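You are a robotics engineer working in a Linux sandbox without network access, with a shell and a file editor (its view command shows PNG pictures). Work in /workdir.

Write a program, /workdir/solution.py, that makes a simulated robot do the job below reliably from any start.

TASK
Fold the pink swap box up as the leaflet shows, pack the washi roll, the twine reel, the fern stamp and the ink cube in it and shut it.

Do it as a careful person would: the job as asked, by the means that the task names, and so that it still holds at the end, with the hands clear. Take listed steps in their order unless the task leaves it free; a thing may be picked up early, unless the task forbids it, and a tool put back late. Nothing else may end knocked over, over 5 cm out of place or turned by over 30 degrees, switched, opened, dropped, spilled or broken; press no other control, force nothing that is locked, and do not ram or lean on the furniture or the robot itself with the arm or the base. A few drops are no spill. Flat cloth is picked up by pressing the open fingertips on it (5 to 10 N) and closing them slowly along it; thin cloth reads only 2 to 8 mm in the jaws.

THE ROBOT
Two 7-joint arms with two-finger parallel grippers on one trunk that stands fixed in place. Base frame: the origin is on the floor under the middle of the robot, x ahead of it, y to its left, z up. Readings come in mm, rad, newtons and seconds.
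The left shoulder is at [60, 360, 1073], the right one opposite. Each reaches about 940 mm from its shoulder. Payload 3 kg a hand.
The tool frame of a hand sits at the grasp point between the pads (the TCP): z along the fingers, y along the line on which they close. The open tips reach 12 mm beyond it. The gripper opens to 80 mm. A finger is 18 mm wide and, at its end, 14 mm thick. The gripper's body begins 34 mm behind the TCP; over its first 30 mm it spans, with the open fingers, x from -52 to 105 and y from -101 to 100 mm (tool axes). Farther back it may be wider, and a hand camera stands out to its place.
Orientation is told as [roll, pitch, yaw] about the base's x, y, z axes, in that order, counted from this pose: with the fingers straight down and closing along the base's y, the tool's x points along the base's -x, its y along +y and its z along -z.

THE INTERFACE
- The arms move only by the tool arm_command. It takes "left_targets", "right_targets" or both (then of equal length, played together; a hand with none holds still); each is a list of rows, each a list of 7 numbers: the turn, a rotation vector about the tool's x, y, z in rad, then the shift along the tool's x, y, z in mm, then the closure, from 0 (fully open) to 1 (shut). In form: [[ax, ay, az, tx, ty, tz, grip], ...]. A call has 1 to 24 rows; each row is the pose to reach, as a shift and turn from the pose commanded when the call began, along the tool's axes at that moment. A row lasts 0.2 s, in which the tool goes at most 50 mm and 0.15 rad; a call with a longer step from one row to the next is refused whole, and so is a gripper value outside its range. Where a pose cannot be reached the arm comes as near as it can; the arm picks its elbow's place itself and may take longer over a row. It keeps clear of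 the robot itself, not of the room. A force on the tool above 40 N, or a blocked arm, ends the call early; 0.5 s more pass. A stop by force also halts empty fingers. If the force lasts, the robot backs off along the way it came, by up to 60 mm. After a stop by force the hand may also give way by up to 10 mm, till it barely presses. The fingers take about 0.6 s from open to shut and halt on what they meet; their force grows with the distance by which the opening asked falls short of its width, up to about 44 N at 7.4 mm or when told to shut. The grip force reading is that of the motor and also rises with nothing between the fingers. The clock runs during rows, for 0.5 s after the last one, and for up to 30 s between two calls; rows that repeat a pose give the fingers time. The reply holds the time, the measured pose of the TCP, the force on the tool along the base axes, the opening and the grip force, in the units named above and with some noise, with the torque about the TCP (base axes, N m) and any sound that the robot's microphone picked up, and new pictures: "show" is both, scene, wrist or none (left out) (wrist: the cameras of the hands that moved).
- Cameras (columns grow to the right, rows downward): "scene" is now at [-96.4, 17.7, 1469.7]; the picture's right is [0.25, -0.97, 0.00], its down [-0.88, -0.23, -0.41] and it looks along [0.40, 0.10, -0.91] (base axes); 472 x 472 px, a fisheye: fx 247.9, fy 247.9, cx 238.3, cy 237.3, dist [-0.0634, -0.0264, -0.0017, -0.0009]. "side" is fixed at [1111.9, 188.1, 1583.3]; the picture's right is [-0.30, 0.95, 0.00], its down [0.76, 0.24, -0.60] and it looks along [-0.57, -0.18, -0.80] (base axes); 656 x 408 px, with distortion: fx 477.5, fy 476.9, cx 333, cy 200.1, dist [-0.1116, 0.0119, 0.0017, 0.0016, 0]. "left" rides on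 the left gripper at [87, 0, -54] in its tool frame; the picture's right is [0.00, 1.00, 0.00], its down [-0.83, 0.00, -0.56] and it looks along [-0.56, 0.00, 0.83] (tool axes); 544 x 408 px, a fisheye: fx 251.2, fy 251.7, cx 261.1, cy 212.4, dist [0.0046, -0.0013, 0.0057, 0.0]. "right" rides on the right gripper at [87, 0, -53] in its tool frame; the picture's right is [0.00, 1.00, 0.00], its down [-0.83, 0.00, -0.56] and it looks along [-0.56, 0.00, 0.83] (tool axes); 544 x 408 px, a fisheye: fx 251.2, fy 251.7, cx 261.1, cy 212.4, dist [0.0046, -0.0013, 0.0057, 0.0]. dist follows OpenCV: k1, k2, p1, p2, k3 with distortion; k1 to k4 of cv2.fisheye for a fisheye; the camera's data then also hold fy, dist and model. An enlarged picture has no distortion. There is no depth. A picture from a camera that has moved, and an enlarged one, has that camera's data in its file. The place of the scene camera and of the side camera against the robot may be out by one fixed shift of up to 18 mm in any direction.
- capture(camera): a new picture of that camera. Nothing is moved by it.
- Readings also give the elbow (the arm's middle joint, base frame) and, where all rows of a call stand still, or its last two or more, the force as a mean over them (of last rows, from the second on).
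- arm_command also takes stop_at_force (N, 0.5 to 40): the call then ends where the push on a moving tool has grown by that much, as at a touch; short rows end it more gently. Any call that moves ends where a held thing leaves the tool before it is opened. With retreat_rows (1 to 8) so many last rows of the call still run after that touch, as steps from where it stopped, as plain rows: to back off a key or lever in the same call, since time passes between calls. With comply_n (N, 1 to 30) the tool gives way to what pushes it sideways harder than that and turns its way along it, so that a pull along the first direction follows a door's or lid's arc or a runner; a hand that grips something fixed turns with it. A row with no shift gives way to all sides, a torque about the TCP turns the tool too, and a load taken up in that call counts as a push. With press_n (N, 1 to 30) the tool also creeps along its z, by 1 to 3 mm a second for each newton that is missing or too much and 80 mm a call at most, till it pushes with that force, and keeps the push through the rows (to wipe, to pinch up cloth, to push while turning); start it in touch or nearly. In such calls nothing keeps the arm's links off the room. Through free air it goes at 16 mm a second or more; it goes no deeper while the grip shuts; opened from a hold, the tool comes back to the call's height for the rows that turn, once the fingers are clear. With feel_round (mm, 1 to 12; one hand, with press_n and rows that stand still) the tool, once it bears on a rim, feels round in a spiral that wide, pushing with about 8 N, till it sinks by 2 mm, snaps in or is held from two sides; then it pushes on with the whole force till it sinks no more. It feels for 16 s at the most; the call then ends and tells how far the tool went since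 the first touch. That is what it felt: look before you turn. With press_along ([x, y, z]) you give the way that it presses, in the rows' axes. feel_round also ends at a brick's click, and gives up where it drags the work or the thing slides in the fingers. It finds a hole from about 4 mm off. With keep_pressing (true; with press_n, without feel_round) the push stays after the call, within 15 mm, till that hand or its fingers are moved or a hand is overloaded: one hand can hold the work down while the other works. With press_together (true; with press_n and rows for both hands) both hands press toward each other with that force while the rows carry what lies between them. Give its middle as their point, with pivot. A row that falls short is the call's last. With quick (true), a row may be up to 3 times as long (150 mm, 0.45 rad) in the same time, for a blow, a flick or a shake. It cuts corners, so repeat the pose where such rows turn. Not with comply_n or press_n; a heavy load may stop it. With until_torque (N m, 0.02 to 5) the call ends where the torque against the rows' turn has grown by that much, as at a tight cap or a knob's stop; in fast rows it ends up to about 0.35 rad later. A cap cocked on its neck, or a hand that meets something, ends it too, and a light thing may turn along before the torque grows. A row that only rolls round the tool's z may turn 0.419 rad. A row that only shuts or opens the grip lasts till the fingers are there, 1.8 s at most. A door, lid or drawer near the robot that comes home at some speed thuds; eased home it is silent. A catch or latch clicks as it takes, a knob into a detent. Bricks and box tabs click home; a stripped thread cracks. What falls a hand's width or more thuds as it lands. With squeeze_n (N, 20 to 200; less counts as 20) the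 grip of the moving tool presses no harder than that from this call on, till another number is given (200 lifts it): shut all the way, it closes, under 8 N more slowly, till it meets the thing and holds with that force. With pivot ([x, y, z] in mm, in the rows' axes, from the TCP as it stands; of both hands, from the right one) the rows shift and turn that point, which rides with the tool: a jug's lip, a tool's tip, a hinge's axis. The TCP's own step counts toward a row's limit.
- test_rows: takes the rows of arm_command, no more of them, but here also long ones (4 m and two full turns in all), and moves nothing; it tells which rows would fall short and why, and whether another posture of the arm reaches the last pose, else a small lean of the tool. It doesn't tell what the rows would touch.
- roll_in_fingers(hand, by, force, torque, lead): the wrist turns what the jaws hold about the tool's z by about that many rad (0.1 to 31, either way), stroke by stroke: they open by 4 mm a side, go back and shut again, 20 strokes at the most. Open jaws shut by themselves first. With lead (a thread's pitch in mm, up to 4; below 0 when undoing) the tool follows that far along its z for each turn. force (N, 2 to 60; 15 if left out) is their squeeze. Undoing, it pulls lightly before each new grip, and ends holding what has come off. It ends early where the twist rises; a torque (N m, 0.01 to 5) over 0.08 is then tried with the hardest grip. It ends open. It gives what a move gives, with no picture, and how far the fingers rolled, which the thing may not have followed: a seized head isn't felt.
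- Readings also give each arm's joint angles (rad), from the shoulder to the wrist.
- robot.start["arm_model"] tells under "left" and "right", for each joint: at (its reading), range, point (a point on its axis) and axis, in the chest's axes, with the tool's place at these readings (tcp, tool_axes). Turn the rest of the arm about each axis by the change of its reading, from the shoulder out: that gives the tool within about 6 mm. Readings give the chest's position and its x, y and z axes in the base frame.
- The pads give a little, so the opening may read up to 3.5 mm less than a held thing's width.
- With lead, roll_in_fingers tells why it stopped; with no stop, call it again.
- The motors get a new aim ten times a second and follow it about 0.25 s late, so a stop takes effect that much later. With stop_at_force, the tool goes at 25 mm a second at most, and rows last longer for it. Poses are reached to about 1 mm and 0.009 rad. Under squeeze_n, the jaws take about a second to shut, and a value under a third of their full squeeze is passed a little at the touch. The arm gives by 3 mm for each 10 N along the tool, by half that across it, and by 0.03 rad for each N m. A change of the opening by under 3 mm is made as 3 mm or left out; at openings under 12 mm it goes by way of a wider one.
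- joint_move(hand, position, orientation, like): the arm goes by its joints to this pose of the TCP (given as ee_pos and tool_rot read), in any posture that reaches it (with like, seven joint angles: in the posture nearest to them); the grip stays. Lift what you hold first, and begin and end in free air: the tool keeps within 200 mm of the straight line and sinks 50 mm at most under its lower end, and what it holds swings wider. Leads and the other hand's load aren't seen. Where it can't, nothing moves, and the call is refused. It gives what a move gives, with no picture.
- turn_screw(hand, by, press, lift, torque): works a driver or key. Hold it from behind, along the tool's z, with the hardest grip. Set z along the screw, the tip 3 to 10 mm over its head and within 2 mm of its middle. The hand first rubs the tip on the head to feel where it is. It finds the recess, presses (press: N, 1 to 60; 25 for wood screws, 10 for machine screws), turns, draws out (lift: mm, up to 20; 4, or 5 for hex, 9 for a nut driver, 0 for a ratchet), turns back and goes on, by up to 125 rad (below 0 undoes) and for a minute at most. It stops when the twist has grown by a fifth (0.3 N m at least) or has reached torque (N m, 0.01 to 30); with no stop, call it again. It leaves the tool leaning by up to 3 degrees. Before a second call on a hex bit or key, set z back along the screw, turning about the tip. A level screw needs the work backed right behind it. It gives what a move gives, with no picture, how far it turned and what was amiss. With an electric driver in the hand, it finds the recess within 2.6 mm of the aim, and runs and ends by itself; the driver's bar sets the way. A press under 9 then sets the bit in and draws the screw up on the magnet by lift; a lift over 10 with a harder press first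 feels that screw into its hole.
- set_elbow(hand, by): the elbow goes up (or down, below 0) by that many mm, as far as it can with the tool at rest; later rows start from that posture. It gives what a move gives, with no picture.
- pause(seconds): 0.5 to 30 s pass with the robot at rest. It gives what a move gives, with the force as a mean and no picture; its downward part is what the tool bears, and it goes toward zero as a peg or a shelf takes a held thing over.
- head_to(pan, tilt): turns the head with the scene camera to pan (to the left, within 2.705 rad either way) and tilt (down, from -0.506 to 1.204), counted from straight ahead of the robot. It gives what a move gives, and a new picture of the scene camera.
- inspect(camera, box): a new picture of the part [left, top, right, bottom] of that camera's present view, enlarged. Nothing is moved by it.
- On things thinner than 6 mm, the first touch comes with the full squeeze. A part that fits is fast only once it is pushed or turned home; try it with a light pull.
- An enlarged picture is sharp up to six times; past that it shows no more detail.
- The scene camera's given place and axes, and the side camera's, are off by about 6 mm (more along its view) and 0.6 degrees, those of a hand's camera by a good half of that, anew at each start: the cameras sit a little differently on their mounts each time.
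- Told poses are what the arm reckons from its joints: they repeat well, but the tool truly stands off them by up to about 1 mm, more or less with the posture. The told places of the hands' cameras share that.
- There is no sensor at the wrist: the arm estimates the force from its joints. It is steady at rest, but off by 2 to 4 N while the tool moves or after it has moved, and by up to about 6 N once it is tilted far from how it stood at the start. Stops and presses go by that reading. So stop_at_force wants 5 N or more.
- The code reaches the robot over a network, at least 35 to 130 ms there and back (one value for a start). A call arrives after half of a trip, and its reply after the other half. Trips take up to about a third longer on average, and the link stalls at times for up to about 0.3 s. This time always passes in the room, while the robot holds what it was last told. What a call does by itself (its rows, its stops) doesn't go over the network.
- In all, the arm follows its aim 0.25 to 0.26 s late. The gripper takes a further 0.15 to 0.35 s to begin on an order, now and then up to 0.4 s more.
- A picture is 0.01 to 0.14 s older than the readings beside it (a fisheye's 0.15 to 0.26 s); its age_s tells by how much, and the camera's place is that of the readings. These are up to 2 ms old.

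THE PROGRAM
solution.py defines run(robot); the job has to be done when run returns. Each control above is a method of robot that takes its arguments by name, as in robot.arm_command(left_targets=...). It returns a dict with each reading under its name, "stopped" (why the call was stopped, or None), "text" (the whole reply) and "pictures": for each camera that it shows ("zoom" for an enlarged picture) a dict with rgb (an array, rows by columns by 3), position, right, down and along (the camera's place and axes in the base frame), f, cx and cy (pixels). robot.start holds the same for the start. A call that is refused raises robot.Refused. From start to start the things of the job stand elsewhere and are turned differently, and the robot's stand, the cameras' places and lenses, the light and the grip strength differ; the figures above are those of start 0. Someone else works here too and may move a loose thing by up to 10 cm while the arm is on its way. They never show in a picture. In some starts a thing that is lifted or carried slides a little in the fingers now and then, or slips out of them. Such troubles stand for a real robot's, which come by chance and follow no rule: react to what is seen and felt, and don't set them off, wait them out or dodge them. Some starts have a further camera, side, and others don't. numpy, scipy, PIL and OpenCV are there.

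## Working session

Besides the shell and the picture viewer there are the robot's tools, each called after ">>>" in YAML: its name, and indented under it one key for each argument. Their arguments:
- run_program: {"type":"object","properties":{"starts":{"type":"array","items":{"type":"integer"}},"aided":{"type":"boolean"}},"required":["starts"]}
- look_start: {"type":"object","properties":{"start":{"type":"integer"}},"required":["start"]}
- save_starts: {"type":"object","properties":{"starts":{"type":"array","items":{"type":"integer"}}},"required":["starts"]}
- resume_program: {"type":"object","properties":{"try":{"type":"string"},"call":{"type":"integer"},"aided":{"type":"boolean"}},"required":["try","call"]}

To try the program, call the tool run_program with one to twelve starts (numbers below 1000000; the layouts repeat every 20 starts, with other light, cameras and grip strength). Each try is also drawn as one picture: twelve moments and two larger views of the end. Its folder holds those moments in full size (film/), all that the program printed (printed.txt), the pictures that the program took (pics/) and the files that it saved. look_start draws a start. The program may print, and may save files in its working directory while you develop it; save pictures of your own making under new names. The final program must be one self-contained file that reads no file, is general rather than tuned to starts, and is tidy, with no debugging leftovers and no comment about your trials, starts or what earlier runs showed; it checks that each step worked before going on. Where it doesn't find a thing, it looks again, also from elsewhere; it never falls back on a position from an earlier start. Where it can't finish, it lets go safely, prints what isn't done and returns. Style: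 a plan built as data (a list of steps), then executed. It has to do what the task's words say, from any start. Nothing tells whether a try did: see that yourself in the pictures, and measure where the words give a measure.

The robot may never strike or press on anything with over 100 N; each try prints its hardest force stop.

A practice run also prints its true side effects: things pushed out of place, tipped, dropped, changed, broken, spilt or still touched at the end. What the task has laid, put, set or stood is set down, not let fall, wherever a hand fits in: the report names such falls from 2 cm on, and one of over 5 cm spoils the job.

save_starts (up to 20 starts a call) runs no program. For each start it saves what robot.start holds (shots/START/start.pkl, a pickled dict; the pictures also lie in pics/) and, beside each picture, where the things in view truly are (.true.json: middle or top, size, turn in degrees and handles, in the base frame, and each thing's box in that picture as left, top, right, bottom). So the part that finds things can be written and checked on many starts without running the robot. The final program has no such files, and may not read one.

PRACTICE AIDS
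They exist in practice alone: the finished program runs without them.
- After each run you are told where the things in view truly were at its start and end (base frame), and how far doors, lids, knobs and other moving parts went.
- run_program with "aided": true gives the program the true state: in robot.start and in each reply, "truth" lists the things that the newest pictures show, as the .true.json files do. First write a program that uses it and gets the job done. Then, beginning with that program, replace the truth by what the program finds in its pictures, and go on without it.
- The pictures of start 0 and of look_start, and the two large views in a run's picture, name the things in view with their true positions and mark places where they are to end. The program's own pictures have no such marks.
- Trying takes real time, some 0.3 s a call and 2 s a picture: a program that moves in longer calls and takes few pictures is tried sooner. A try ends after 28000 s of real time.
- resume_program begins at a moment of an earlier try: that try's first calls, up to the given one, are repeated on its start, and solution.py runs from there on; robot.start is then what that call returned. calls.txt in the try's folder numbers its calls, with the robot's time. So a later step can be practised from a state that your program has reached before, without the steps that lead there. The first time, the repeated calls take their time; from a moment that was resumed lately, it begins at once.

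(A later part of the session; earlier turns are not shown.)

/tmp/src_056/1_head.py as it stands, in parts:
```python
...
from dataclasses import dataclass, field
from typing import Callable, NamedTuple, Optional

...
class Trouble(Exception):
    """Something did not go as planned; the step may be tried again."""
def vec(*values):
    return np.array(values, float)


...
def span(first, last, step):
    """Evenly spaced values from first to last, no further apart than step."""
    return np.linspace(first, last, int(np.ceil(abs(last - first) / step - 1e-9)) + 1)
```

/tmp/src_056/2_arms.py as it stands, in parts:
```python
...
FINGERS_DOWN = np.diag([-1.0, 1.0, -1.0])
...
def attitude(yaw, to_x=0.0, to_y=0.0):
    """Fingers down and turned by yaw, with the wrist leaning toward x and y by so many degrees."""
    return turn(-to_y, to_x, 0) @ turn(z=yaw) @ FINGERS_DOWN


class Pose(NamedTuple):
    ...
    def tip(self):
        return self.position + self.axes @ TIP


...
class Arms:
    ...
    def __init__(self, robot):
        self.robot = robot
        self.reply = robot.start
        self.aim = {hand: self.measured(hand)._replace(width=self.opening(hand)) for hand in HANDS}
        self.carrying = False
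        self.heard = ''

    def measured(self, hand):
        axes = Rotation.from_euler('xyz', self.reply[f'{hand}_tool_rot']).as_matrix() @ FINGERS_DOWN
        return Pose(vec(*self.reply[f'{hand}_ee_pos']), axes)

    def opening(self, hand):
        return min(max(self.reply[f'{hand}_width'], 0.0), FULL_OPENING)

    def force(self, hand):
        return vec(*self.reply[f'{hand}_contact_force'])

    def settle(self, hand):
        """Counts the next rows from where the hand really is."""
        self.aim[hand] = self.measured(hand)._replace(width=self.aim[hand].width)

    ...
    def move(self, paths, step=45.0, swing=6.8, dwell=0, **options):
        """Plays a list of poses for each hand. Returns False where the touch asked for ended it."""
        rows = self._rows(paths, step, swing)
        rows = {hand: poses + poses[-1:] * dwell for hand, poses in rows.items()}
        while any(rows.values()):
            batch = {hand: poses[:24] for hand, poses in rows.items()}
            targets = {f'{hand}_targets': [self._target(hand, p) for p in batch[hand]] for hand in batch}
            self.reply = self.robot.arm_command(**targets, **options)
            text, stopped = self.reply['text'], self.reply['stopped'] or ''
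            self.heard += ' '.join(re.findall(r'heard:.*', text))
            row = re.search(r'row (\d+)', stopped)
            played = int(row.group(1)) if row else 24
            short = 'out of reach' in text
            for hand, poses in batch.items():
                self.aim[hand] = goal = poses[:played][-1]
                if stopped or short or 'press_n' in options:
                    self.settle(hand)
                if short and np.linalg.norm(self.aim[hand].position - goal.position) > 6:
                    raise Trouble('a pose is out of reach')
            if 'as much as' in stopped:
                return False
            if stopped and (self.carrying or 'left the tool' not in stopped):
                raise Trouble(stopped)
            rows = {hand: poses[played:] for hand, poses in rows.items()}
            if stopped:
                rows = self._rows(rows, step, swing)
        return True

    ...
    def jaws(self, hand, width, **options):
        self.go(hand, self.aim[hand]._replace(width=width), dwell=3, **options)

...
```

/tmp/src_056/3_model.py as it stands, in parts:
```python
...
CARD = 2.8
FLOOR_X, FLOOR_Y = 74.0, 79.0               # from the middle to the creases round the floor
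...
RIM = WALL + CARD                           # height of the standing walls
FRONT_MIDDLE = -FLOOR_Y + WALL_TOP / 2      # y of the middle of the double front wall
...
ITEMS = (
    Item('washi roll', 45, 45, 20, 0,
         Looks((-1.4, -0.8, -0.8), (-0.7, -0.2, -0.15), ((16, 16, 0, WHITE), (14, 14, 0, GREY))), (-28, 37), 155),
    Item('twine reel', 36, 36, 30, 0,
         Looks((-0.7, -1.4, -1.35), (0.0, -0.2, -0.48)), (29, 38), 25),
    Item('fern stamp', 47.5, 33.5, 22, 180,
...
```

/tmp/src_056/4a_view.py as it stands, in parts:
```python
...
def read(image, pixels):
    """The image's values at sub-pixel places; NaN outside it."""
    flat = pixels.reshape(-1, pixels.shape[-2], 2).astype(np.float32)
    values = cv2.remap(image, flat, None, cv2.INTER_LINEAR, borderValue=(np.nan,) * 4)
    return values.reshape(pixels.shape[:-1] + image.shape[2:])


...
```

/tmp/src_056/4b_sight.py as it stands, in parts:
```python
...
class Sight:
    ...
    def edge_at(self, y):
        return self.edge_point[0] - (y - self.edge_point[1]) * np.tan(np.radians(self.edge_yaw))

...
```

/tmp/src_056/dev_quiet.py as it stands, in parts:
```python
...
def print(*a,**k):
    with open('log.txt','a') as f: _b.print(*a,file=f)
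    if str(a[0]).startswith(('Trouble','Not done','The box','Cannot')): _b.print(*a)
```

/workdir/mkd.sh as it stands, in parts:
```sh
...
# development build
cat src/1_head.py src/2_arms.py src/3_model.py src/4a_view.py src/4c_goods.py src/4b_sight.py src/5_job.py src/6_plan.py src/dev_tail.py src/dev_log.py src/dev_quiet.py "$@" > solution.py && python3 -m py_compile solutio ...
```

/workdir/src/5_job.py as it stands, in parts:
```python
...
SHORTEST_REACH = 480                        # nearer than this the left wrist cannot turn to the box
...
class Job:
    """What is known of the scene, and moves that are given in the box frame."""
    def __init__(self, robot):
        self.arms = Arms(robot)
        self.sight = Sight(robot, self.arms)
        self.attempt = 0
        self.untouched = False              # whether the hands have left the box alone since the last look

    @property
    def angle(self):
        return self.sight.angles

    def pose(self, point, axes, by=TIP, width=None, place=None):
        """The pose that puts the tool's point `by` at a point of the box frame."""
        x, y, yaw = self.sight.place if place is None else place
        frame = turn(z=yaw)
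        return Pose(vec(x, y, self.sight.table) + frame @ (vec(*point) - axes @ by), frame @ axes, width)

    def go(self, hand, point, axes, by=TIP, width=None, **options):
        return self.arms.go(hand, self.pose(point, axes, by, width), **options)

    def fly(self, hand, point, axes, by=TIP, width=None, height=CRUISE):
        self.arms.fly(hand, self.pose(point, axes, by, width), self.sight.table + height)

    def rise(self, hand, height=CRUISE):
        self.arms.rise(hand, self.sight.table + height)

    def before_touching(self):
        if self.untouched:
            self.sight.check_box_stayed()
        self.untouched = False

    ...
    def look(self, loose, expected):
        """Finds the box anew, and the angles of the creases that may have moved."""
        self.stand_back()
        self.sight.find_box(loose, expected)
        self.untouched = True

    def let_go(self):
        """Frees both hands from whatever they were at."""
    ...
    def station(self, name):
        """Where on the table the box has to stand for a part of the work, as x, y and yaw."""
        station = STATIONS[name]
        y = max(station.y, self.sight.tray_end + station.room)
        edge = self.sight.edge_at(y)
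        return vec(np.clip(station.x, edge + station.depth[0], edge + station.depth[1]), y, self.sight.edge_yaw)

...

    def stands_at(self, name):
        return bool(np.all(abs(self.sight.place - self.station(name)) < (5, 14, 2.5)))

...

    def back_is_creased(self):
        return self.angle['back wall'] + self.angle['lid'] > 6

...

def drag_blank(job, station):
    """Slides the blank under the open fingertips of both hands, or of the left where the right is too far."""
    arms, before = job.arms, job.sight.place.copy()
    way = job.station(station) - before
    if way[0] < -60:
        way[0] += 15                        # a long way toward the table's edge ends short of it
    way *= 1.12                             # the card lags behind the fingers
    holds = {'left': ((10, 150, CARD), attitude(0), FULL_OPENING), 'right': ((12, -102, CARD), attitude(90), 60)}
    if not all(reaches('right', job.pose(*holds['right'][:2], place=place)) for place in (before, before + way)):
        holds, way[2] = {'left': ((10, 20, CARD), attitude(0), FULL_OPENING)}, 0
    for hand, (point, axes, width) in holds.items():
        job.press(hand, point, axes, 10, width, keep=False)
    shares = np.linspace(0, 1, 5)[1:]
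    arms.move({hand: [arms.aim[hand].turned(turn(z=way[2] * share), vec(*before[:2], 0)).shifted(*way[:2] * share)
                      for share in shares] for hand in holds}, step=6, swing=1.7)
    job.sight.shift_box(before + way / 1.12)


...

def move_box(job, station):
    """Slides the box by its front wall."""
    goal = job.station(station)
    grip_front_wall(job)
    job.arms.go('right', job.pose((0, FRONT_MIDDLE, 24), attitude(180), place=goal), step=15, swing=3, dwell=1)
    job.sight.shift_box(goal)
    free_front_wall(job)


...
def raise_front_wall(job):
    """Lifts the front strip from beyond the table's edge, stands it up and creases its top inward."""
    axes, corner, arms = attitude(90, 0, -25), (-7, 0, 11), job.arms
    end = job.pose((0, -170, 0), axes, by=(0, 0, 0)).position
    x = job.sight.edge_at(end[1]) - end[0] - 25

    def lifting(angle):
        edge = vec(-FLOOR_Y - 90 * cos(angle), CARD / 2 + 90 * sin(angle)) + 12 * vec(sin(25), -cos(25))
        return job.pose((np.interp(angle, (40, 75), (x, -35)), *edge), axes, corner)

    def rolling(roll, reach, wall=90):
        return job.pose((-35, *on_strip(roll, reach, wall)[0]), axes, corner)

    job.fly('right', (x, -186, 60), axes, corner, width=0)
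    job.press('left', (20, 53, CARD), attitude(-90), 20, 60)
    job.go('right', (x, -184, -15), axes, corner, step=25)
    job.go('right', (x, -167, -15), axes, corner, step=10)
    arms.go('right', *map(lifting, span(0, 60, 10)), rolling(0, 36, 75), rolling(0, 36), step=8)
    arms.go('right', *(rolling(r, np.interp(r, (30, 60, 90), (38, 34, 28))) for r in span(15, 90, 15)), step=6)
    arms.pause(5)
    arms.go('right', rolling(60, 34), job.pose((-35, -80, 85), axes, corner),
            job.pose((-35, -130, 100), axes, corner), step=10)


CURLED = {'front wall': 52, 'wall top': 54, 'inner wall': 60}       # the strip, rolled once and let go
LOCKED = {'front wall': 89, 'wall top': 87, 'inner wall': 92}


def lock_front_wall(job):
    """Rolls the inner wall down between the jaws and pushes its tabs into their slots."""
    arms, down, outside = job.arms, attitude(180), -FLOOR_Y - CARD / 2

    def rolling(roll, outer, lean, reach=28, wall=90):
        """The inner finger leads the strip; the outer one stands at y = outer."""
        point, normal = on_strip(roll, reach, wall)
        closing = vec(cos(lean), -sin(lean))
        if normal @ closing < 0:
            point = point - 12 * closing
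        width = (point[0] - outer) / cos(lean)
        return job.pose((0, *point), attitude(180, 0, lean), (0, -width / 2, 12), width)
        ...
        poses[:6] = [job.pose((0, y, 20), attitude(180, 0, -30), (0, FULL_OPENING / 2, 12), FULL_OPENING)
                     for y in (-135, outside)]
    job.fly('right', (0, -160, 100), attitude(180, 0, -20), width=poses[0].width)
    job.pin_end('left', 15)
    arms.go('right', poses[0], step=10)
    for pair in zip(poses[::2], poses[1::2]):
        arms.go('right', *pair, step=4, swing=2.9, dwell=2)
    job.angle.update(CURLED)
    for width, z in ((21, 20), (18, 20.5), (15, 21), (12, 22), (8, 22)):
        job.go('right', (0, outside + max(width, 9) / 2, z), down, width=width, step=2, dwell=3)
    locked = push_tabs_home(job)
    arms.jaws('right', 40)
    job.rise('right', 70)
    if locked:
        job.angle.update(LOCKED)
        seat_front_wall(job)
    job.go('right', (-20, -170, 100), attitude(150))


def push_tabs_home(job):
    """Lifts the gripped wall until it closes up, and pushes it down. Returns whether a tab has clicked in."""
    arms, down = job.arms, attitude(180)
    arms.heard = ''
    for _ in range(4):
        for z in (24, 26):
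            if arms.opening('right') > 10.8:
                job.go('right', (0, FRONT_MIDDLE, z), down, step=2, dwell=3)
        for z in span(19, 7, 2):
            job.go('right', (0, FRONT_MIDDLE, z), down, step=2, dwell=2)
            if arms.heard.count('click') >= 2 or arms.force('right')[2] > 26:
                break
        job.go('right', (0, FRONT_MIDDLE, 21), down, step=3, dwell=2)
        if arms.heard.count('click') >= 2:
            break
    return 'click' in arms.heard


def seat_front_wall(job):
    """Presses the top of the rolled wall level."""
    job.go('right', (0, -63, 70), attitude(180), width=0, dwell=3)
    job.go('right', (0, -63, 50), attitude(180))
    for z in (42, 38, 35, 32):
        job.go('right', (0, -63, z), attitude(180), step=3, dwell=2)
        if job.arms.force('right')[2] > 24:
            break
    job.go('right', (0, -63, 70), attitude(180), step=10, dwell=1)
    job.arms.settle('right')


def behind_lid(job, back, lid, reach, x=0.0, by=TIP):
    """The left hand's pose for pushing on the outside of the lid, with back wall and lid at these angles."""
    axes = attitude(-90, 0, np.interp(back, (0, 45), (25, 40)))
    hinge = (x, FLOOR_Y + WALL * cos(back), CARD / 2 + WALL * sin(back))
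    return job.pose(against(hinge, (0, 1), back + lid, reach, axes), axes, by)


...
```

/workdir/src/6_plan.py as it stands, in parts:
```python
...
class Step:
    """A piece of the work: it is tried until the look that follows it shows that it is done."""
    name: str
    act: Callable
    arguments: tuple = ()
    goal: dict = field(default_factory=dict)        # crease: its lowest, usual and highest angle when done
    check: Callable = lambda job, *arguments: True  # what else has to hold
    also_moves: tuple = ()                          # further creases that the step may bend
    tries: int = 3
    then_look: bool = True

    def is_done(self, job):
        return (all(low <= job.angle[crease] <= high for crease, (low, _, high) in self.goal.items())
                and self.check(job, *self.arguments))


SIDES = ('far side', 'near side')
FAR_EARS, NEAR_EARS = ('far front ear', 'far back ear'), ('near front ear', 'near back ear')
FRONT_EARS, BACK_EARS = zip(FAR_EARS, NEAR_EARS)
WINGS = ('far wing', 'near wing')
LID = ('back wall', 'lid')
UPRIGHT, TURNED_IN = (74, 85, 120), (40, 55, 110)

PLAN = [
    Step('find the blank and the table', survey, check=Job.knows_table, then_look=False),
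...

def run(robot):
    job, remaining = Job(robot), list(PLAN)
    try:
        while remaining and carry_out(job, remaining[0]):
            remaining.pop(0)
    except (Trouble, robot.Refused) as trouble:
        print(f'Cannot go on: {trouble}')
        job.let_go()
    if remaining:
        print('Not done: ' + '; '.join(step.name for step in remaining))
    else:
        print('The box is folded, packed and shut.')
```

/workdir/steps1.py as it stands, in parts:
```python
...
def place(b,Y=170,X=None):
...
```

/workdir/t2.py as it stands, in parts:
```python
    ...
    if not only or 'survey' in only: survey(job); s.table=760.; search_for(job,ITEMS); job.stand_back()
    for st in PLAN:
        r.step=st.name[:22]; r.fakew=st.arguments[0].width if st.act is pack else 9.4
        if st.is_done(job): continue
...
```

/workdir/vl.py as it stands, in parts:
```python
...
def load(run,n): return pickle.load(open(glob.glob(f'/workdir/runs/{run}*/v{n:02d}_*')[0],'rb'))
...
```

```bash
cd /workdir; python3 - <<'E'
p='src/5_job.py'; s=open(p).read()
old=s[s.index("    for width, z in ((21, 20), (18, 20.5)"):s.index("def behind_lid")]
new='''    for width, z in ((21, 20), (18, 20.5), (15, 21), (12, 22), (8, 22)):
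        job.go('right', (0, outside + max(width, 9) / 2, z), attitude(180), width=width, step=2, dwell=3)
    if push_tabs_in(job):
        job.angle.update(LOCKED)
    arms.jaws('right', 40, squeeze_n=200)
    job.rise('right', 70)
    job.go('right', (-20, -170, 100), attitude(150))


def push_tabs_in(job):
    """Works the gripped wall up and down until it closes up over its slots. Returns whether it has."""
    arms, clicks = job.arms, job.arms.clicks
    for _ in range(4):
        for z in (24, 26, 27):
            if arms.opening('right') > CLOSED_UP:
                job.go('right', (0, FRONT_MIDDLE, z), attitude(180), step=2, dwell=3)
        arms.jaws('right', 0, squeeze_n=30)
        for z in span(19, 11, 2):
            job.go('right', (0, FRONT_MIDDLE, z), attitude(180), step=2, dwell=2)
            if arms.clicks >= clicks + 2 or arms.force('right')[2] > 26:
                break
        if arms.opening('right') < CLOSED_UP:
            arms.settle('right')
            return True
        job.go('right', (0, FRONT_MIDDLE, 21), attitude(180), step=3, dwell=2)
    return False


def seat_front_wall(job):
    """Presses on the top of the rolled wall until it is level and both tabs have clicked home."""
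    arms, y = job.arms, FRONT_MIDDLE + 9
    job.fly('right', (0, y, RIM + 20), attitude(180), width=0)
    job.before_touching()
    job.go('right', (0, y, RIM + 4), attitude(180), step=10, dwell=1)
    for z in span(RIM - 3, RIM - 19, 2):
        job.go('right', (0, y, z), attitude(180), step=2, dwell=2)
        if arms.measured('right').tip[2] < job.sight.table + RIM - 5:
            raise Trouble('the fingers slid off the front wall')
        if arms.force('right')[2] > (23 if arms.clicks >= 2 else 31):
            job.seated = True
            break
    job.go('right', (0, y, RIM + 20), attitude(180), step=10, dwell=1)


'''
s=s.replace(old,new)
s=s.replace("    arms, down, outside = job.arms, attitude(180), -FLOOR_Y - CARD / 2\n","    arms, outside = job.arms, -FLOOR_Y - CARD / 2\n")
s=s.replace("LOCKED = {'front wall': 89, 'wall top': 87, 'inner wall': 92}\n","LOCKED = {'front wall': 89, 'wall top': 87, 'inner wall': 92}\nCLOSED_UP = 10.8                            # the rolled wall is thinner than this when its tabs are over the slots\n")
s=s.replace("""        self.untouched = False              # whether the hands have left the box alone since the last look
""","""        self.untouched = False              # whether the hands have left the box alone since the last look
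        self.seated = False                 # whether the rolled wall has been pressed down firmly
""")
old=s[s.index("    def stands_at(self, name):"):s.index("    def back_is_creased")]
new='''    def stands_at(self, name, slack=1.0):
        """Whether the box is near enough to a station; slack widens what is allowed."""
        return bool(np.all(abs(self.sight.place - self.station(name)) < slack * vec(5, 14, 2.5)))

    def within_reach(self, name):
        return self.sight.place[0] > min(self.station(name)[0], SHORTEST_REACH) - 15 and self.stands_at(name, 4)

    def strip_depth(self):
        """How far from the table's edge the middle of the front strip's end lies."""
        x, y, _ = self.pose((0, -170, 0), FINGERS_DOWN).position
        return x - self.sight.edge_at(y)

    def overhangs(self, name):
        return 28 < self.strip_depth() < 49 and self.stands_at(name, 2)

    def tabs_are_home(self):
        return self.seated and self.arms.clicks > 0

'''
s=s.replace(old,new)
s=s.replace("""    end = job.pose((0, -170, 0), axes, by=(0, 0, 0)).position
    x = job.sight.edge_at(end[1]) - end[0] - 25
""","""    x = -job.strip_depth() - 22
""")
s=s.replace("def drag_blank(job, station):","def drag_blank(job, station, *_):").replace("def move_box(job, station):","def move_box(job, station, *_):")
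open(p,'w').write(s)

p='src/2_arms.py'; s=open(p).read()
s=s.replace("        self.heard = ''\n","        self.clicks = 0\n")
s=s.replace("            self.heard += ' '.join(re.findall(r'heard:.*', text))\n","            self.clicks += sum(sounds.count('click') for sounds in re.findall(r'heard:.*', text))\n")
open(p,'w').write(s)

p='src/6_plan.py'; s=open(p).read()
s=s.replace("""    tries: int = 3
""","""    needs: Optional['Step'] = None                  # what is seen to before each try
    tries: int = 3
""")
old=s[s.index("PLAN = ["):s.index("def run(robot)")]
new='''
def blank_at(station, slack=1.0):
    return Step('slide the blank into place', drag_blank, (station, slack), check=Job.stands_at, tries=7)


def box_at(station, slack=1.0):
    return Step('slide the box into place', move_box, (station, slack), check=Job.stands_at, also_moves=LID)


EARS_IN_REACH = Step('bring the back ears within reach', drag_blank, ('ears',), check=Job.within_reach, tries=5)
STRIP_OVER_EDGE = Step("bring the front over the table's edge", drag_blank, ('blank',), check=Job.overhangs, tries=7)

PLAN = [
    Step('find the blank and the table', survey, check=Job.knows_table, then_look=False),
    Step('find the goods', find_tray, check=Job.knows_goods, tries=2),
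    Step('fold the far side up', fold_flap, ('far side',), {'far side': UPRIGHT},
         also_moves=FAR_EARS, needs=blank_at('blank')),
    Step('fold the near side up', fold_flap, ('near side',), {'near side': UPRIGHT},
         also_moves=NEAR_EARS, needs=blank_at('blank', 3)),
    Step('fold the front ears in', fold_ears, ('front',), dict.fromkeys(FRONT_EARS, UPRIGHT),
         also_moves=SIDES, needs=blank_at('blank', 4)),
    Step('fold the back ears in', fold_ears, ('back',), dict.fromkeys(BACK_EARS, UPRIGHT),
         also_moves=SIDES, needs=EARS_IN_REACH),
    Step('square the sides', square_sides, (), dict.fromkeys(SIDES, (78, 85, 100)), needs=EARS_IN_REACH),
    Step('raise the front wall', raise_front_wall, (), {'front wall': (30, 49, 100), 'wall top': (-10, 42, 120)},
         also_moves=('inner wall',), needs=STRIP_OVER_EDGE),
    Step('roll the front wall over', lock_front_wall, (), {'front wall': (78, 89, 105)}, also_moves=SIDES, tries=4),
    Step('press its tabs home', seat_front_wall, check=Job.tabs_are_home),
    Step('raise the back wall', raise_back_wall, check=Job.back_is_creased, also_moves=LID, needs=box_at('lid')),
    Step('fold the far wing in', fold_flap, ('far wing',), {'far wing': TURNED_IN},
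         also_moves=LID, needs=box_at('lid')),
    Step('fold the tuck in', fold_flap, ('tuck',), {'tuck': (76, 96, 135)}, also_moves=LID, needs=box_at('lid', 1.5)),
    Step('fold the near wing in', fold_flap, ('near wing',), {'near wing': TURNED_IN},
         also_moves=('tuck',) + LID, needs=box_at('wing', 1.5)),
    *(Step(f'pack the {item.name}', pack, (item,), check=Job.holds, needs=box_at('goods', 1.5), tries=6)
      for item in ITEMS),
    box_at('shutting'),
    Step('bring the lid over, wings inside', guide_wings_in, (),
         {'back wall': (78, 90, 100), 'lid': (50, 61, 100), **dict.fromkeys(WINGS, (72, 87, 135))}),
    Step('shut the lid, tuck inside', shut_lid, (), {'lid': (86, 91, 100), 'back wall': (84, 90, 96)}),
]


def carry_out(job, step):
    """Tries a step until it is done. Returns whether it is."""
    for attempt in range(step.tries):
        if step.is_done(job) or step.needs and not carry_out(job, step.needs):
            break
        job.attempt = attempt
        try:
            step.act(job, *step.arguments)
        except Trouble as trouble:
            print(f'Trouble in "{step.name}": {trouble}')
            job.let_go()
        if step.then_look:
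            job.look((*step.goal, *step.also_moves), {crease: usual for crease, (_, usual, _) in step.goal.items()})
    return step.is_done(job)


'''
s=s.replace(old,new)
open(p,'w').write(s)
E
grep -h "heard" runs/05[5-8]*/trace.txt | sed 's/.*\(heard.*\)/\1/' | sort | uniq -c; grep -h "heard" runs/05[5-8]*/trace.txt | awk '{print $2}' | cut -d: -f1 | sort | uniq -c
```

```text
      7 heard: click, click
      1 lock_front_wall
      6 push_tabs_home
```

```bash
cd /workdir; python3 - <<'E'
p='src/5_job.py'; s=open(p).read()
s=s.replace("def drag_blank(job, station, *_):","def drag_blank(job, station):").replace("def move_box(job, station, *_):","def move_box(job, station):")
s=s.replace("""            arms.settle('right')
            return True
""","""            arms.go('right', arms.measured('right'), step=3)
            return True
""")
open(p,'w').write(s)
p='src/6_plan.py'; s=open(p).read()
s=s.replace("drag_blank, (station, slack), check=Job.stands_at, tries=7)","drag_blank, (station,), check=partial(Job.stands_at, slack=slack), tries=7)")
s=s.replace("move_box, (station, slack), check=Job.stands_at, also_moves=LID)","move_box, (station,), check=partial(Job.stands_at, slack=slack),\n                also_moves=LID)")
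open(p,'w').write(s)
p='src/1_head.py'; s=open(p).read()
s=s.replace("from typing","from functools import partial\nfrom typing")
open(p,'w').write(s)
s=open('t2.py').read()
s=s.replace("    for st in PLAN:\n","    for st in [x for p in PLAN for x in ((p.needs,p) if p.needs else (p,))]:\n")
open('t2.py','w').write(s)
E
GAP=45 python3 t2.py 6,10 | cut -c1-150; ./mkd.sh
```

```text
LAYOUT 6 edge 351.0 stations [[391.0, 182.0], [473.0, 182.0], [393.0, 82.0], [433.0, 75.0], [481.0, 75.0], [481.0, 147.0]]
   fold the back ears in|fold_ears:1161 left leaf (20, left, body)
   raise the front wall|raise_front_wall:1207 right gap (41, fore, j6)
   trouble press its tabs home the fingers slid off the front wall
   time 889
LAYOUT 10 edge 551 stations [[591.0, 170.0], [591.0, 170.0], [593.0, 60.0], [593.0, 60.0], [633.0, 60.0], [633.0, 130.0]]
   slide the blank into p|drag_blank:1035 right leaf (21, right, body)
   fold the far side up|fold_flap:1124 left reach (693, left)
   fold the far side up|fold_flap:1127 left reach (693, left)
   fold the far side up|fold_flap:1141 left reach (693, left)
   trouble press its tabs home the fingers slid off the front wall
   time 793
```

>>> run_program:
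  starts: [150,166,134,122]
  aided: true

```text
start 150: the program ran to its end; ended at 1135 s after 664 calls; force stops 0; side effects: none; picture: runs/059_start150/film.png
truly, at the start (base frame, mm): pink swap box middle [712.0, 87.0, 761.0], turned 12.0 degrees; washi roll middle [663.0, -209.0, 774.0], turned -5.0 degrees; pink swap box inside top [712.0, 89.0, 763.0], turned 12.0 degrees; twine reel middle [742.0, -216.0, 779.0], turned -5.0 degrees; fern stamp middle [656.0, -289.0, 775.0], turned -1.0 degrees; ink cube middle [736.0, -295.0, 774.0], turned -10.0 degrees; pink swap box left back ear middle [599.0, 166.0, 761.0], turned to 0.0 degrees (shut 90.0, open 0.0); pink swap box back wall middle [692.0, 186.0, 761.0], turned to -0.0 degrees (shut 90.0, open 0.0); pink swap box left side middle [619.0, 68.0, 761.0], turned to 0.0 degrees (shut 90.0, open 0.0); pink swap box left lid wing middle [588.0, 265.0, 761.0], turned to 0.0 degrees (shut 90.0, open 0.0); pink swap box lid middle [673.0, 280.0, 761.0], turned to 0.0 degrees (shut 90.0, open 0.0); pink swap box right back ear middle [785.0, 205.0, 761.0], turned to 0.0 degrees (shut 90.0, open 0.0); pink swap box left front ear middle [639.0, -33.0, 761.0], turned to -0.0 degrees (shut 90.0, open 0.0); pink swap box right side middle [806.0, 107.0, 761.0], turned to 0.0 degrees (shut 90.0, open 0.0); pink swap box front wall middle [733.0, -11.0, 761.0], turned to -0.0 degrees (shut 90.0, open 0.0); pink swap box right lid wing middle [756.0, 300.0, 761.0], turned to 0.0 degrees (shut 90.0, open 0.0)
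truly, at the end (base frame, mm): pink swap box middle [637.0, 121.0, 761.0], turned -5.0 degrees; washi roll middle [611.0, 158.0, 773.0], turned 55.0 degrees; pink swap box inside top [637.0, 123.0, 763.0], turned -5.0 degrees; twine reel middle [669.0, 155.0, 778.0], turned -75.0 degrees; fern stamp middle [662.0, 92.0, 774.0], turned -5.0 degrees; ink cube middle [603.0, 99.0, 773.0], turned -96.0 degrees; pink swap box wall top middle [630.0, 45.0, 805.0], turned to 81.0 degrees (shut 90.0, open 0.0); pink swap box front wall middle [630.0, 42.0, 783.0], turned to 89.4 degrees (shut 90.0, open 0.0); pink swap box inner wall middle [630.0, 49.0, 784.0], turned to 97.9 degrees (shut 90.0, open 0.0); pink swap box lid flap middle [631.0, 54.0, 783.0], turned to 95.9 degrees (shut 90.0, open 0.0); pink swap box left front ear middle [583.0, 50.0, 783.0], turned to 89.5 degrees (shut 90.0, open 0.0); pink swap box right front ear middle [677.0, 41.0, 783.0], turned to 89.5 degrees (shut 90.0, open 0.0); pink swap box back wall middle [644.0, 199.0, 783.0], turned to 90.6 degrees (shut 90.0, open 0.0); pink swap box lid middle [637.0, 125.0, 802.0], turned to 91.2 degrees (shut 90.0, open 0.0); pink swap box left back ear middle [594.0, 201.0, 783.0], turned to 90.0 degrees (shut 90.0, open 0.0); pink swap box right back ear middle [694.0, 192.0, 783.0], turned to 90.0 degrees (shut 90.0, open 0.0)
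truly, parts that move: pink swap box left back ear turns from 90 (shut) to 0 (open) degrees: 0 at the start, -9.9 to 151.8 on the way, 90 at the end; pink swap box back wall turns from 90 (shut) to 0 (open) degrees: -0 at the start, -1.1 to 90.6 on the way, 90.6 at the end; pink swap box left side turns from 90 (shut) to 0 (open) degrees: 0 at the start, 0 to 139.1 on the way, 89.2 at the end; pink swap box left lid wing turns from 90 (shut) to 0 (open) degrees: 0 at the start, 0 to 112.3 on the way, 87.4 at the end; pink swap box lid turns from 90 (shut) to 0 (open) degrees: 0 at the start, -0.3 to 91.2 on the way, 91.2 at the end; pink swap box right back ear turns from 90 (shut) to 0 (open) degrees: 0 at the start, -7.5 to 150.5 on the way, 90 at the end; pink swap box left front ear turns from 90 (shut) to 0 (open) degrees: -0 at the start, -9.9 to 151.6 on the way, 89.5 at the end; pink swap box right side turns from 90 (shut) to 0 (open) degrees: 0 at the start, 0 to 138 on the way, 89.2 at the end
The box is folded, packed and shut.

start 166: the program ran to its end; ended at 1004 s after 617 calls; force stops 0; side effects: none; picture: runs/059_start166/film.png
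truly, at the start (base frame, mm): pink swap box middle [524.0, 226.0, 761.0], turned -1.0 degrees; washi roll middle [458.0, -81.0, 774.0], turned -20.0 degrees; pink swap box inside top [524.0, 227.0, 763.0], turned -1.0 degrees; twine reel middle [533.0, -108.0, 779.0], turned -20.0 degrees; fern stamp middle [431.0, -156.0, 775.0], turned -16.0 degrees; ink cube middle [506.0, -183.0, 774.0], turned -25.0 degrees; box leaflet middle [715.0, 350.0, 883.0], turned -90.0 degrees; pink swap box back wall middle [526.0, 326.0, 761.0], turned to -0.0 degrees (shut 90.0, open 0.0); pink swap box right back ear middle [621.0, 324.0, 761.0], turned to 0.0 degrees (shut 90.0, open 0.0); pink swap box right side middle [620.0, 224.0, 761.0], turned to 0.0 degrees (shut 90.0, open 0.0); pink swap box left back ear middle [430.0, 327.0, 761.0], turned to 0.0 degrees (shut 90.0, open 0.0); pink swap box left side middle [428.0, 227.0, 761.0], turned to 0.0 degrees (shut 90.0, open 0.0); pink swap box lid middle [527.0, 422.0, 761.0], turned to 0.0 degrees (shut 90.0, open 0.0); pink swap box front wall middle [523.0, 125.0, 761.0], turned to -0.0 degrees (shut 90.0, open 0.0); pink swap box right lid wing middle [613.0, 423.0, 761.0], turned to 0.0 degrees (shut 90.0, open 0.0); pink swap box right front ear middle [618.0, 121.0, 761.0], turned to -0.0 degrees (shut 90.0, open 0.0)
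truly, at the end (base frame, mm): pink swap box middle [398.0, 239.0, 762.0], turned -8.0 degrees; washi roll middle [458.0, -81.0, 774.0], turned -20.0 degrees; pink swap box inside top [399.0, 241.0, 763.0], turned -8.0 degrees; twine reel middle [533.0, -108.0, 779.0], turned -20.0 degrees; fern stamp middle [431.0, -156.0, 775.0], turned -16.0 degrees; ink cube middle [506.0, -183.0, 774.0], turned -25.0 degrees; pink swap box inner wall middle [384.0, 128.0, 819.0], turned to -71.8 degrees (shut 90.0, open 0.0); pink swap box wall top middle [386.0, 144.0, 804.0], turned to 41.3 degrees (shut 90.0, open 0.0); pink swap box front wall middle [387.0, 152.0, 781.0], turned to 65.4 degrees (shut 90.0, open 0.0); pink swap box right lid wing middle [510.0, 425.0, 762.0], turned to 0.4 degrees (shut 90.0, open 0.0); pink swap box right front ear middle [445.0, 157.0, 792.0], turned to 90.6 degrees (shut 90.0, open 0.0); pink swap box left front ear middle [332.0, 172.0, 792.0], turned to 90.5 degrees (shut 90.0, open 0.0); pink swap box lid flap middle [436.0, 524.0, 762.0], turned to 0.0 degrees (shut 90.0, open 0.0); pink swap box lid middle [424.0, 434.0, 761.0], turned to 0.0 degrees (shut 90.0, open 0.0); pink swap box right back ear middle [468.0, 307.0, 791.0], turned to 88.6 degrees (shut 90.0, open 0.0); pink swap box back wall middle [412.0, 339.0, 762.0], turned to -0.0 degrees (shut 90.0, open 0.0)
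truly, parts that move: pink swap box back wall turns from 90 (shut) to 0 (open) degrees: -0 at the start, -1.1 to 7 on the way, -0 at the end; pink swap box right back ear turns from 90 (shut) to 0 (open) degrees: 0 at the start, -12.6 to 151.8 on the way, 88.6 at the end; pink swap box right side turns from 90 (shut) to 0 (open) degrees: 0 at the start, 0 to 140.4 on the way, 67.5 at the end; pink swap box left back ear turns from 90 (shut) to 0 (open) degrees: 0 at the start, -12.5 to 151.5 on the way, 88.6 at the end; pink swap box left side turns from 90 (shut) to 0 (open) degrees: 0 at the start, 0 to 140.3 on the way, 67.5 at the end; pink swap box lid turns from 90 (shut) to 0 (open) degrees: 0 at the start, -0.1 to 0.1 on the way, 0 at the end; pink swap box front wall turns from 90 (shut) to 0 (open) degrees: -0 at the start, -0 to 113.1 on the way, 65.4 at the end; pink swap box right lid wing turns from 90 (shut) to 0 (open) degrees: 0 at the start, 0 to 0.5 on the way, 0.4 at the end
Trouble in "raise the front wall": a pose is out of reach
Not done: roll the front wall over; press its tabs home; raise the back wall; fold the far wing in; fold the tuck in; fold the near wing in; pack the washi roll; pack the twine reel; pack the fern stamp; pack the ink cube; slide the box into place; bring the lid over, wings inside; shut the lid, tuck inside

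start 134: the program ran to its end; ended at 840 s after 517 calls; force stops 0; side effects: none; picture: runs/059_start134/film.png
truly, at the start (base frame, mm): pink swap box middle [599.0, 263.0, 761.0], turned -5.0 degrees; washi roll middle [631.0, -8.0, 774.0], turned -92.0 degrees; pink swap box inside top [599.0, 265.0, 763.0], turned -5.0 degrees; twine reel middle [628.0, -88.0, 779.0], turned -92.0 degrees; fern stamp middle [551.0, -5.0, 775.0], turned -88.0 degrees; ink cube middle [548.0, -85.0, 774.0], turned -97.0 degrees; box leaflet middle [815.0, 350.0, 883.0], turned -90.0 degrees; pink swap box right side middle [694.0, 255.0, 761.0], turned to 0.0 degrees (shut 90.0, open 0.0); pink swap box back wall middle [608.0, 364.0, 761.0], turned to -0.0 degrees (shut 90.0, open 0.0); pink swap box left side middle [504.0, 272.0, 761.0], turned to 0.0 degrees (shut 90.0, open 0.0); pink swap box front wall middle [590.0, 163.0, 761.0], turned to -0.0 degrees (shut 90.0, open 0.0); pink swap box wall top middle [588.0, 138.0, 761.0], turned to 0.0 degrees (shut 90.0, open 0.0); pink swap box right back ear middle [703.0, 354.0, 761.0], turned to 0.0 degrees (shut 90.0, open 0.0); cream goods tray middle [589.0, -46.0, 766.0], turned -92.0 degrees; pink swap box right front ear middle [685.0, 152.0, 761.0], turned to -0.0 degrees (shut 90.0, open 0.0); pink swap box left back ear middle [513.0, 371.0, 761.0], turned to 0.0 degrees (shut 90.0, open 0.0)
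truly, at the end (base frame, mm): pink swap box middle [502.0, 319.0, 762.0], turned -8.0 degrees; washi roll middle [631.0, -8.0, 774.0], turned -92.0 degrees; pink swap box inside top [502.0, 321.0, 763.0], turned -8.0 degrees; twine reel middle [628.0, -88.0, 779.0], turned -92.0 degrees; fern stamp middle [551.0, -5.0, 775.0], turned -88.0 degrees; ink cube middle [548.0, -85.0, 774.0], turned -97.0 degrees; pink swap box inner wall middle [486.0, 206.0, 818.0], turned to -72.0 degrees (shut 90.0, open 0.0); pink swap box wall top middle [489.0, 223.0, 803.0], turned to 42.0 degrees (shut 90.0, open 0.0); pink swap box lid middle [529.0, 514.0, 761.0], turned to 0.0 degrees (shut 90.0, open 0.0); pink swap box front wall middle [490.0, 231.0, 781.0], turned to 63.4 degrees (shut 90.0, open 0.0); pink swap box lid flap middle [541.0, 604.0, 762.0], turned to 0.0 degrees (shut 90.0, open 0.0); pink swap box right front ear middle [548.0, 236.0, 792.0], turned to 89.4 degrees (shut 90.0, open 0.0); pink swap box left front ear middle [435.0, 252.0, 792.0], turned to 89.8 degrees (shut 90.0, open 0.0); pink swap box right lid wing middle [614.0, 505.0, 762.0], turned to 0.3 degrees (shut 90.0, open 0.0); pink swap box left lid wing middle [444.0, 528.0, 762.0], turned to 0.0 degrees (shut 90.0, open 0.0); pink swap box back wall middle [516.0, 419.0, 762.0], turned to -0.0 degrees (shut 90.0, open 0.0)
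truly, parts that move: pink swap box right side turns from 90 (shut) to 0 (open) degrees: 0 at the start, 0 to 141 on the way, 67.9 at the end; pink swap box back wall turns from 90 (shut) to 0 (open) degrees: -0 at the start, -1.1 to 7.1 on the way, -0 at the end; pink swap box left side turns from 90 (shut) to 0 (open) degrees: 0 at the start, 0 to 141 on the way, 62.3 at the end; pink swap box front wall turns from 90 (shut) to 0 (open) degrees: -0 at the start, -0 to 110 on the way, 63.4 at the end; pink swap box wall top turns from 90 (shut) to 0 (open) degrees: 0 at the start, -13.6 to 78.9 on the way, 42 at the end; pink swap box right back ear turns from 90 (shut) to 0 (open) degrees: 0 at the start, -13.9 to 152.4 on the way, 88.9 at the end; pink swap box right front ear turns from 90 (shut) to 0 (open) degrees: -0 at the start, -14 to 151.9 on the way, 89.4 at the end; pink swap box left back ear turns from 90 (shut) to 0 (open) degrees: 0 at the start, -13.8 to 151.3 on the way, 88.5 at the end
Trouble in "raise the front wall": a pose is out of reach
Not done: roll the front wall over; press its tabs home; raise the back wall; fold the far wing in; fold the tuck in; fold the near wing in; pack the washi roll; pack the twine reel; pack the fern stamp; pack the ink cube; slide the box into place; bring the lid over, wings inside; shut the lid, tuck inside

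start 122: the program ran to its end; ended at 1100 s after 647 calls; force stops 0; side effects: none; picture: runs/059_start122/film.png
truly, at the start (base frame, mm): pink swap box middle [637.0, 154.0, 761.0], turned -6.0 degrees; washi roll middle [589.0, -65.0, 774.0], turned -3.0 degrees; pink swap box inside top [637.0, 155.0, 763.0], turned -6.0 degrees; twine reel middle [669.0, -69.0, 779.0], turned -3.0 degrees; fern stamp middle [585.0, -145.0, 775.0], turned 1.0 degrees; ink cube middle [665.0, -149.0, 774.0], turned -8.0 degrees; pink swap box left back ear middle [553.0, 263.0, 761.0], turned to 0.0 degrees (shut 90.0, open 0.0); pink swap box left side middle [542.0, 164.0, 761.0], turned to 0.0 degrees (shut 90.0, open 0.0); pink swap box left lid wing middle [573.0, 361.0, 761.0], turned to 0.0 degrees (shut 90.0, open 0.0); pink swap box back wall middle [648.0, 254.0, 761.0], turned to -0.0 degrees (shut 90.0, open 0.0); pink swap box left front ear middle [531.0, 61.0, 761.0], turned to -0.0 degrees (shut 90.0, open 0.0); pink swap box lid middle [658.0, 349.0, 761.0], turned to 0.0 degrees (shut 90.0, open 0.0); cream goods tray middle [627.0, -107.0, 766.0], turned -3.0 degrees; pink swap box front wall middle [627.0, 53.0, 761.0], turned to -0.0 degrees (shut 90.0, open 0.0); pink swap box right back ear middle [743.0, 243.0, 761.0], turned to 0.0 degrees (shut 90.0, open 0.0); pink swap box wall top middle [624.0, 29.0, 761.0], turned to 0.0 degrees (shut 90.0, open 0.0)
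truly, at the end (base frame, mm): pink swap box middle [589.0, 147.0, 761.0], turned -4.0 degrees; washi roll middle [562.0, 185.0, 773.0], turned 59.0 degrees; pink swap box inside top [589.0, 148.0, 763.0], turned -4.0 degrees; twine reel middle [622.0, 182.0, 778.0], turned -73.0 degrees; fern stamp middle [617.0, 118.0, 774.0], turned -4.0 degrees; ink cube middle [558.0, 125.0, 773.0], turned -95.0 degrees; pink swap box wall top middle [585.0, 71.0, 805.0], turned to 83.3 degrees (shut 90.0, open 0.0); pink swap box front wall middle [584.0, 68.0, 783.0], turned to 89.3 degrees (shut 90.0, open 0.0); pink swap box inner wall middle [585.0, 75.0, 784.0], turned to 95.7 degrees (shut 90.0, open 0.0); pink swap box lid flap middle [585.0, 81.0, 783.0], turned to 98.7 degrees (shut 90.0, open 0.0); pink swap box right front ear middle [632.0, 68.0, 783.0], turned to 89.5 degrees (shut 90.0, open 0.0); pink swap box left front ear middle [537.0, 74.0, 783.0], turned to 89.5 degrees (shut 90.0, open 0.0); cream goods tray middle [627.0, -106.0, 766.0], turned -3.0 degrees; pink swap box lid middle [590.0, 151.0, 802.0], turned to 91.1 degrees (shut 90.0, open 0.0); pink swap box back wall middle [594.0, 225.0, 783.0], turned to 90.6 degrees (shut 90.0, open 0.0); pink swap box right back ear middle [644.0, 219.0, 783.0], turned to 90.0 degrees (shut 90.0, open 0.0)
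truly, parts that move: pink swap box left back ear turns from 90 (shut) to 0 (open) degrees: 0 at the start, -12 to 150.2 on the way, 90 at the end; pink swap box left side turns from 90 (shut) to 0 (open) degrees: 0 at the start, 0 to 140.1 on the way, 89.2 at the end; pink swap box left lid wing turns from 90 (shut) to 0 (open) degrees: 0 at the start, -0.1 to 110.9 on the way, 87.4 at the end; pink swap box back wall turns from 90 (shut) to 0 (open) degrees: -0 at the start, -1.1 to 90.6 on the way, 90.6 at the end; pink swap box left front ear turns from 90 (shut) to 0 (open) degrees: -0 at the start, -12 to 150.1 on the way, 89.5 at the end; pink swap box lid turns from 90 (shut) to 0 (open) degrees: 0 at the start, -0.4 to 91.1 on the way, 91.1 at the end; pink swap box front wall turns from 90 (shut) to 0 (open) degrees: -0 at the start, -0 to 90.7 on the way, 89.3 at the end; pink swap box right back ear turns from 90 (shut) to 0 (open) degrees: 0 at the start, -10.8 to 151.1 on the way, 90 at the end
The box is folded, packed and shut.
```

```bash
cd /workdir; for r in 166 134; do grep -A7 "raise the front wall$" runs/059_start$r/log.txt | cut -c1-290; done; grep -B7 -m1 "out of reach" runs/059_start166/trace.txt | cut -c1-100;  python3 - <<'E'
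import pickle,glob
for r in ('059_start150','059_start122'):
    o=[]
    for f in sorted(glob.glob(f'runs/{r}/v*_box.pkl')):
        d=pickle.load(open(f,'rb')); T=d['T']
        if T.get('front wall',0)>80: o.append('%s:%s'%('/'.join(x[:6] for x in d['expected'])[:13],round(T.get('wall top',-1))))
    print(r,*o)
E
grep -h -e push_tabs -e seat_front runs/059_start150/trace.txt | cut -c1-100 | sed 's/push_tabs_in/pti/;s/seat_front_wall/seat/'
```

```text
491 raise the front wall
491 bring the front over the table's edge
   v15 [417.4 183.1  -2.9] [ 1.4  0.2 -0. ] fit 0.90 1s 
   v16 [396.5 183.   -2.2] [ 1.5  0.  -0. ] fit 0.87 1s 
   !! raise_front_wall 1206 ['right hand out of reach, approached as far as the arm can: row 22 (row 22: the arm would meet the other arm; short by 5.0 mm and 0.0 rad)'] [0.68, 0.3, -0.23, 2.72, 0.5, 0.14, -1.65] [0.61, 0.34, 0.44, 2.4, 0.92, 0.09, -1.44]
   !! raise_front_wall 1207 ['right hand out of reach, approached as far as the arm can: row 1 (row 1: the arm would meet the other arm; short by 5.0 mm and 0.0 rad)'] [0.68, 0.3, -0.23, 2.72, 0.5, 0.14, -1.65] [0.61, 0.34, 0.44, 2.4, 0.92, 0.09, -1.44]
Trouble in "raise the front wall": a pose is out of reach
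   v17 [399.5 238.7  -6.9] [ 1.9  0.4 -0. ] fit 0.62 3s front_wall=43(40) wall_top=-0(1) inner_wall=0(1)
366 raise the front wall
366 bring the front over the table's edge
   v11 [492.5 248.2   0.6] [ 0.5  0.2 -0.1] fit 0.94 1s 
   !! raise_front_wall 1207 ['right hand out of reach, approached as far as the arm can: row 5 (row 5: the arm would meet the other arm; short by 6.0 mm and 0.0 rad)'] [0.17, 0.39, -0.04, 2.51, 0.06, 0.24, -1.47] [0.5, 0.62, 0.43, 2.0, 0.2, 0.26, -0.95]
Trouble in "raise the front wall": a pose is out of reach
   v12 [500.1 317.1  -7.5] [ 1.1 -0.2 -0.2] fit 0.64 3s front_wall=45(45) wall_top=0(1) inner_wall=5(1)
425 roll the front wall over
   v13 [500.9 319.5  -7.6] [1.2 0.1 0.1] fit 0.69 3s front_wall=53(61) wall_top=54(42) inner_wall=60(-70) far_side=68 near_side=68
559.1 raise_front_wall:1203 l [ 19.1  53.  149.4] F[-0.1 -0.2 -0.9] w59.6 
560.4 raise_front_wall:1203 l [19.8 53.8 57.3] F[-0.6  1.1  1.6] w59.6 
561.9 raise_front_wall:1203 l [20.4 53.1  8.6] F[ 0.2 -0.1  2.3] w59.6 
563.7 raise_front_wall:1203 l [19.7 52.6  3.2] F[ 0.  -0.1 -0.1] w59.6 stopped in row 6 (left hand):
565.7 raise_front_wall:1203 l [19.9 52.5  2.9] F[-4.3  1.2 18.8] w60.0 
566.9 raise_front_wall:1204 r [ -59.6 -190.5  -18.5] F[-1.8 -0.9 -0.3] w0.0 
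567.9 raise_front_wall:1205 r [ -60.7 -174.5  -18.3] F[-0.  -3.9 -0.2] w0.0 
572.8 raise_front_wall:1206 r [-35.  -91.5  82.1] F[ 0.  -3.2 -0.6] w0.0 right hand out of reach, ap
059_start150 front :75 :84 :83 :82 far wi:82 tuck:82 near w:82 :82 :82 :82 :82 :82 :81 back w/lid/fa:81 lid/back w:81
059_start122 front :76 :85 :84 :84 far wi:84 tuck:84 near w:84 :84 :84 :84 :84 :84 :83 back w/lid/fa:83 lid/back w:83
514.2 pti:1260 r [  0.4 -75.9  21.3] F[-1.4  4.5  0.4] w9.2 
515.6 pti:1262 r [  1.1 -75.8  20.4] F[-2.3  3.   6.2] w9.2 
516.7 pti:1262 r [  1.1 -75.7  20.3] F[-3.6  1.6  9.6] w9.2 
517.9 pti:1262 r [  1.1 -75.7  20.3] F[-5.5  0.5 12.5] w9.2 
519.0 pti:1262 r [  1.2 -75.7  20.3] F[-7.  -0.9 16.4] w9.2 
520.2 pti:1262 r [  1.2 -75.6  20.3] F[-8.2 -2.  20.7] w9.2 
521.6 pti:1266 r [  1.4 -75.7  20.3] F[-3.9  2.4  3.7] w9.2 
570.0 pti:1260 r [ -0.4 -75.   22.2] F[-1.2  2.9  0.8] w9.2 
571.4 pti:1262 r [ -0.4 -75.   22.2] F[-1.9  1.5  6.5] w9.2 
572.6 pti:1262 r [ -0.2 -75.   22.2] F[-3.3  0.3 10.2] w9.2 
573.7 pti:1262 r [ -0.2 -75.   22.2] F[-5.  -1.2 13.9] w9.2 
574.9 pti:1262 r [ -0.1 -75.   22.1] F[-6.7 -2.3 16.9] w9.2 
576.0 pti:1262 r [ -0.1 -75.   22.1] F[-8.1 -3.6 20.7] w9.2 
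577.4 pti:1266 r [ -0.1 -75.   22.1] F[0.  1.7 0.8] w9.2 
625.4 pti:1260 r [  0.2 -75.6  20.1] F[ 1.6  5.2 -0.2] w9.2 
626.7 pti:1262 r [  0.7 -75.9  18.4] F[0.4 4.5 1.5] w9.2 
627.9 pti:1262 r [  0.8 -76.4  17.1] F[0.8 2.  0.9] w9.2 
629.1 pti:1262 r [  0.8 -76.4  17.1] F[-1.1  0.3  4.4] w9.2 
630.2 pti:1262 r [  0.8 -76.3  17. ] F[-2.7 -1.3  9.7] w9.2 
631.4 pti:1262 r [  0.8 -76.3  17. ] F[-3.9 -2.2 12.2] w9.2 
632.6 pti:1266 r [  1.1 -76.3  17. ] F[-2.1  1.7  3.2] w9.2 
651.5 seat:1275 r [ -0.  -67.1 149.8] F[-0.5  0.1  0. ] w0.0 
652.6 seat:1275 r [  0.4 -67.   66.3] F[1.1 2.8 1.3] w0.0 
653.9 seat:1277 r [ -0.6 -67.1  49.9] F[2.1 0.4 0.2] w0.0 
655.6 seat:1279 r [ -0.3 -66.6  46.4] F[ 0.6 -1.2  6.6] w0.0 heard: click, click
656.8 seat:1279 r [ -0.7 -66.   45.7] F[ 0.2 -1.1  9.4] w0.0 
658.0 seat:1279 r [ -0.6 -65.8  45.3] F[-1.5 -1.5 12.8] w0.0 
659.1 seat:1279 r [ -0.2 -65.8  45.1] F[-2.2 -2.3 14.8] w0.0 
660.3 seat:1279 r [ -0.1 -65.7  44.8] F[-3.7 -3.3 18.2] w0.0 
661.5 seat:1279 r [  0.2 -65.5  44.7] F[-4.5 -3.7 20. ] w0.0 
662.6 seat:1279 r [  0.6 -65.1  44.6] F[-5.6 -2.2 24.8] w0.0 
664.2 seat:1285 r [ -0.  -66.9  66.4] F[-0.1  0.7  0.9] w0.0 
```

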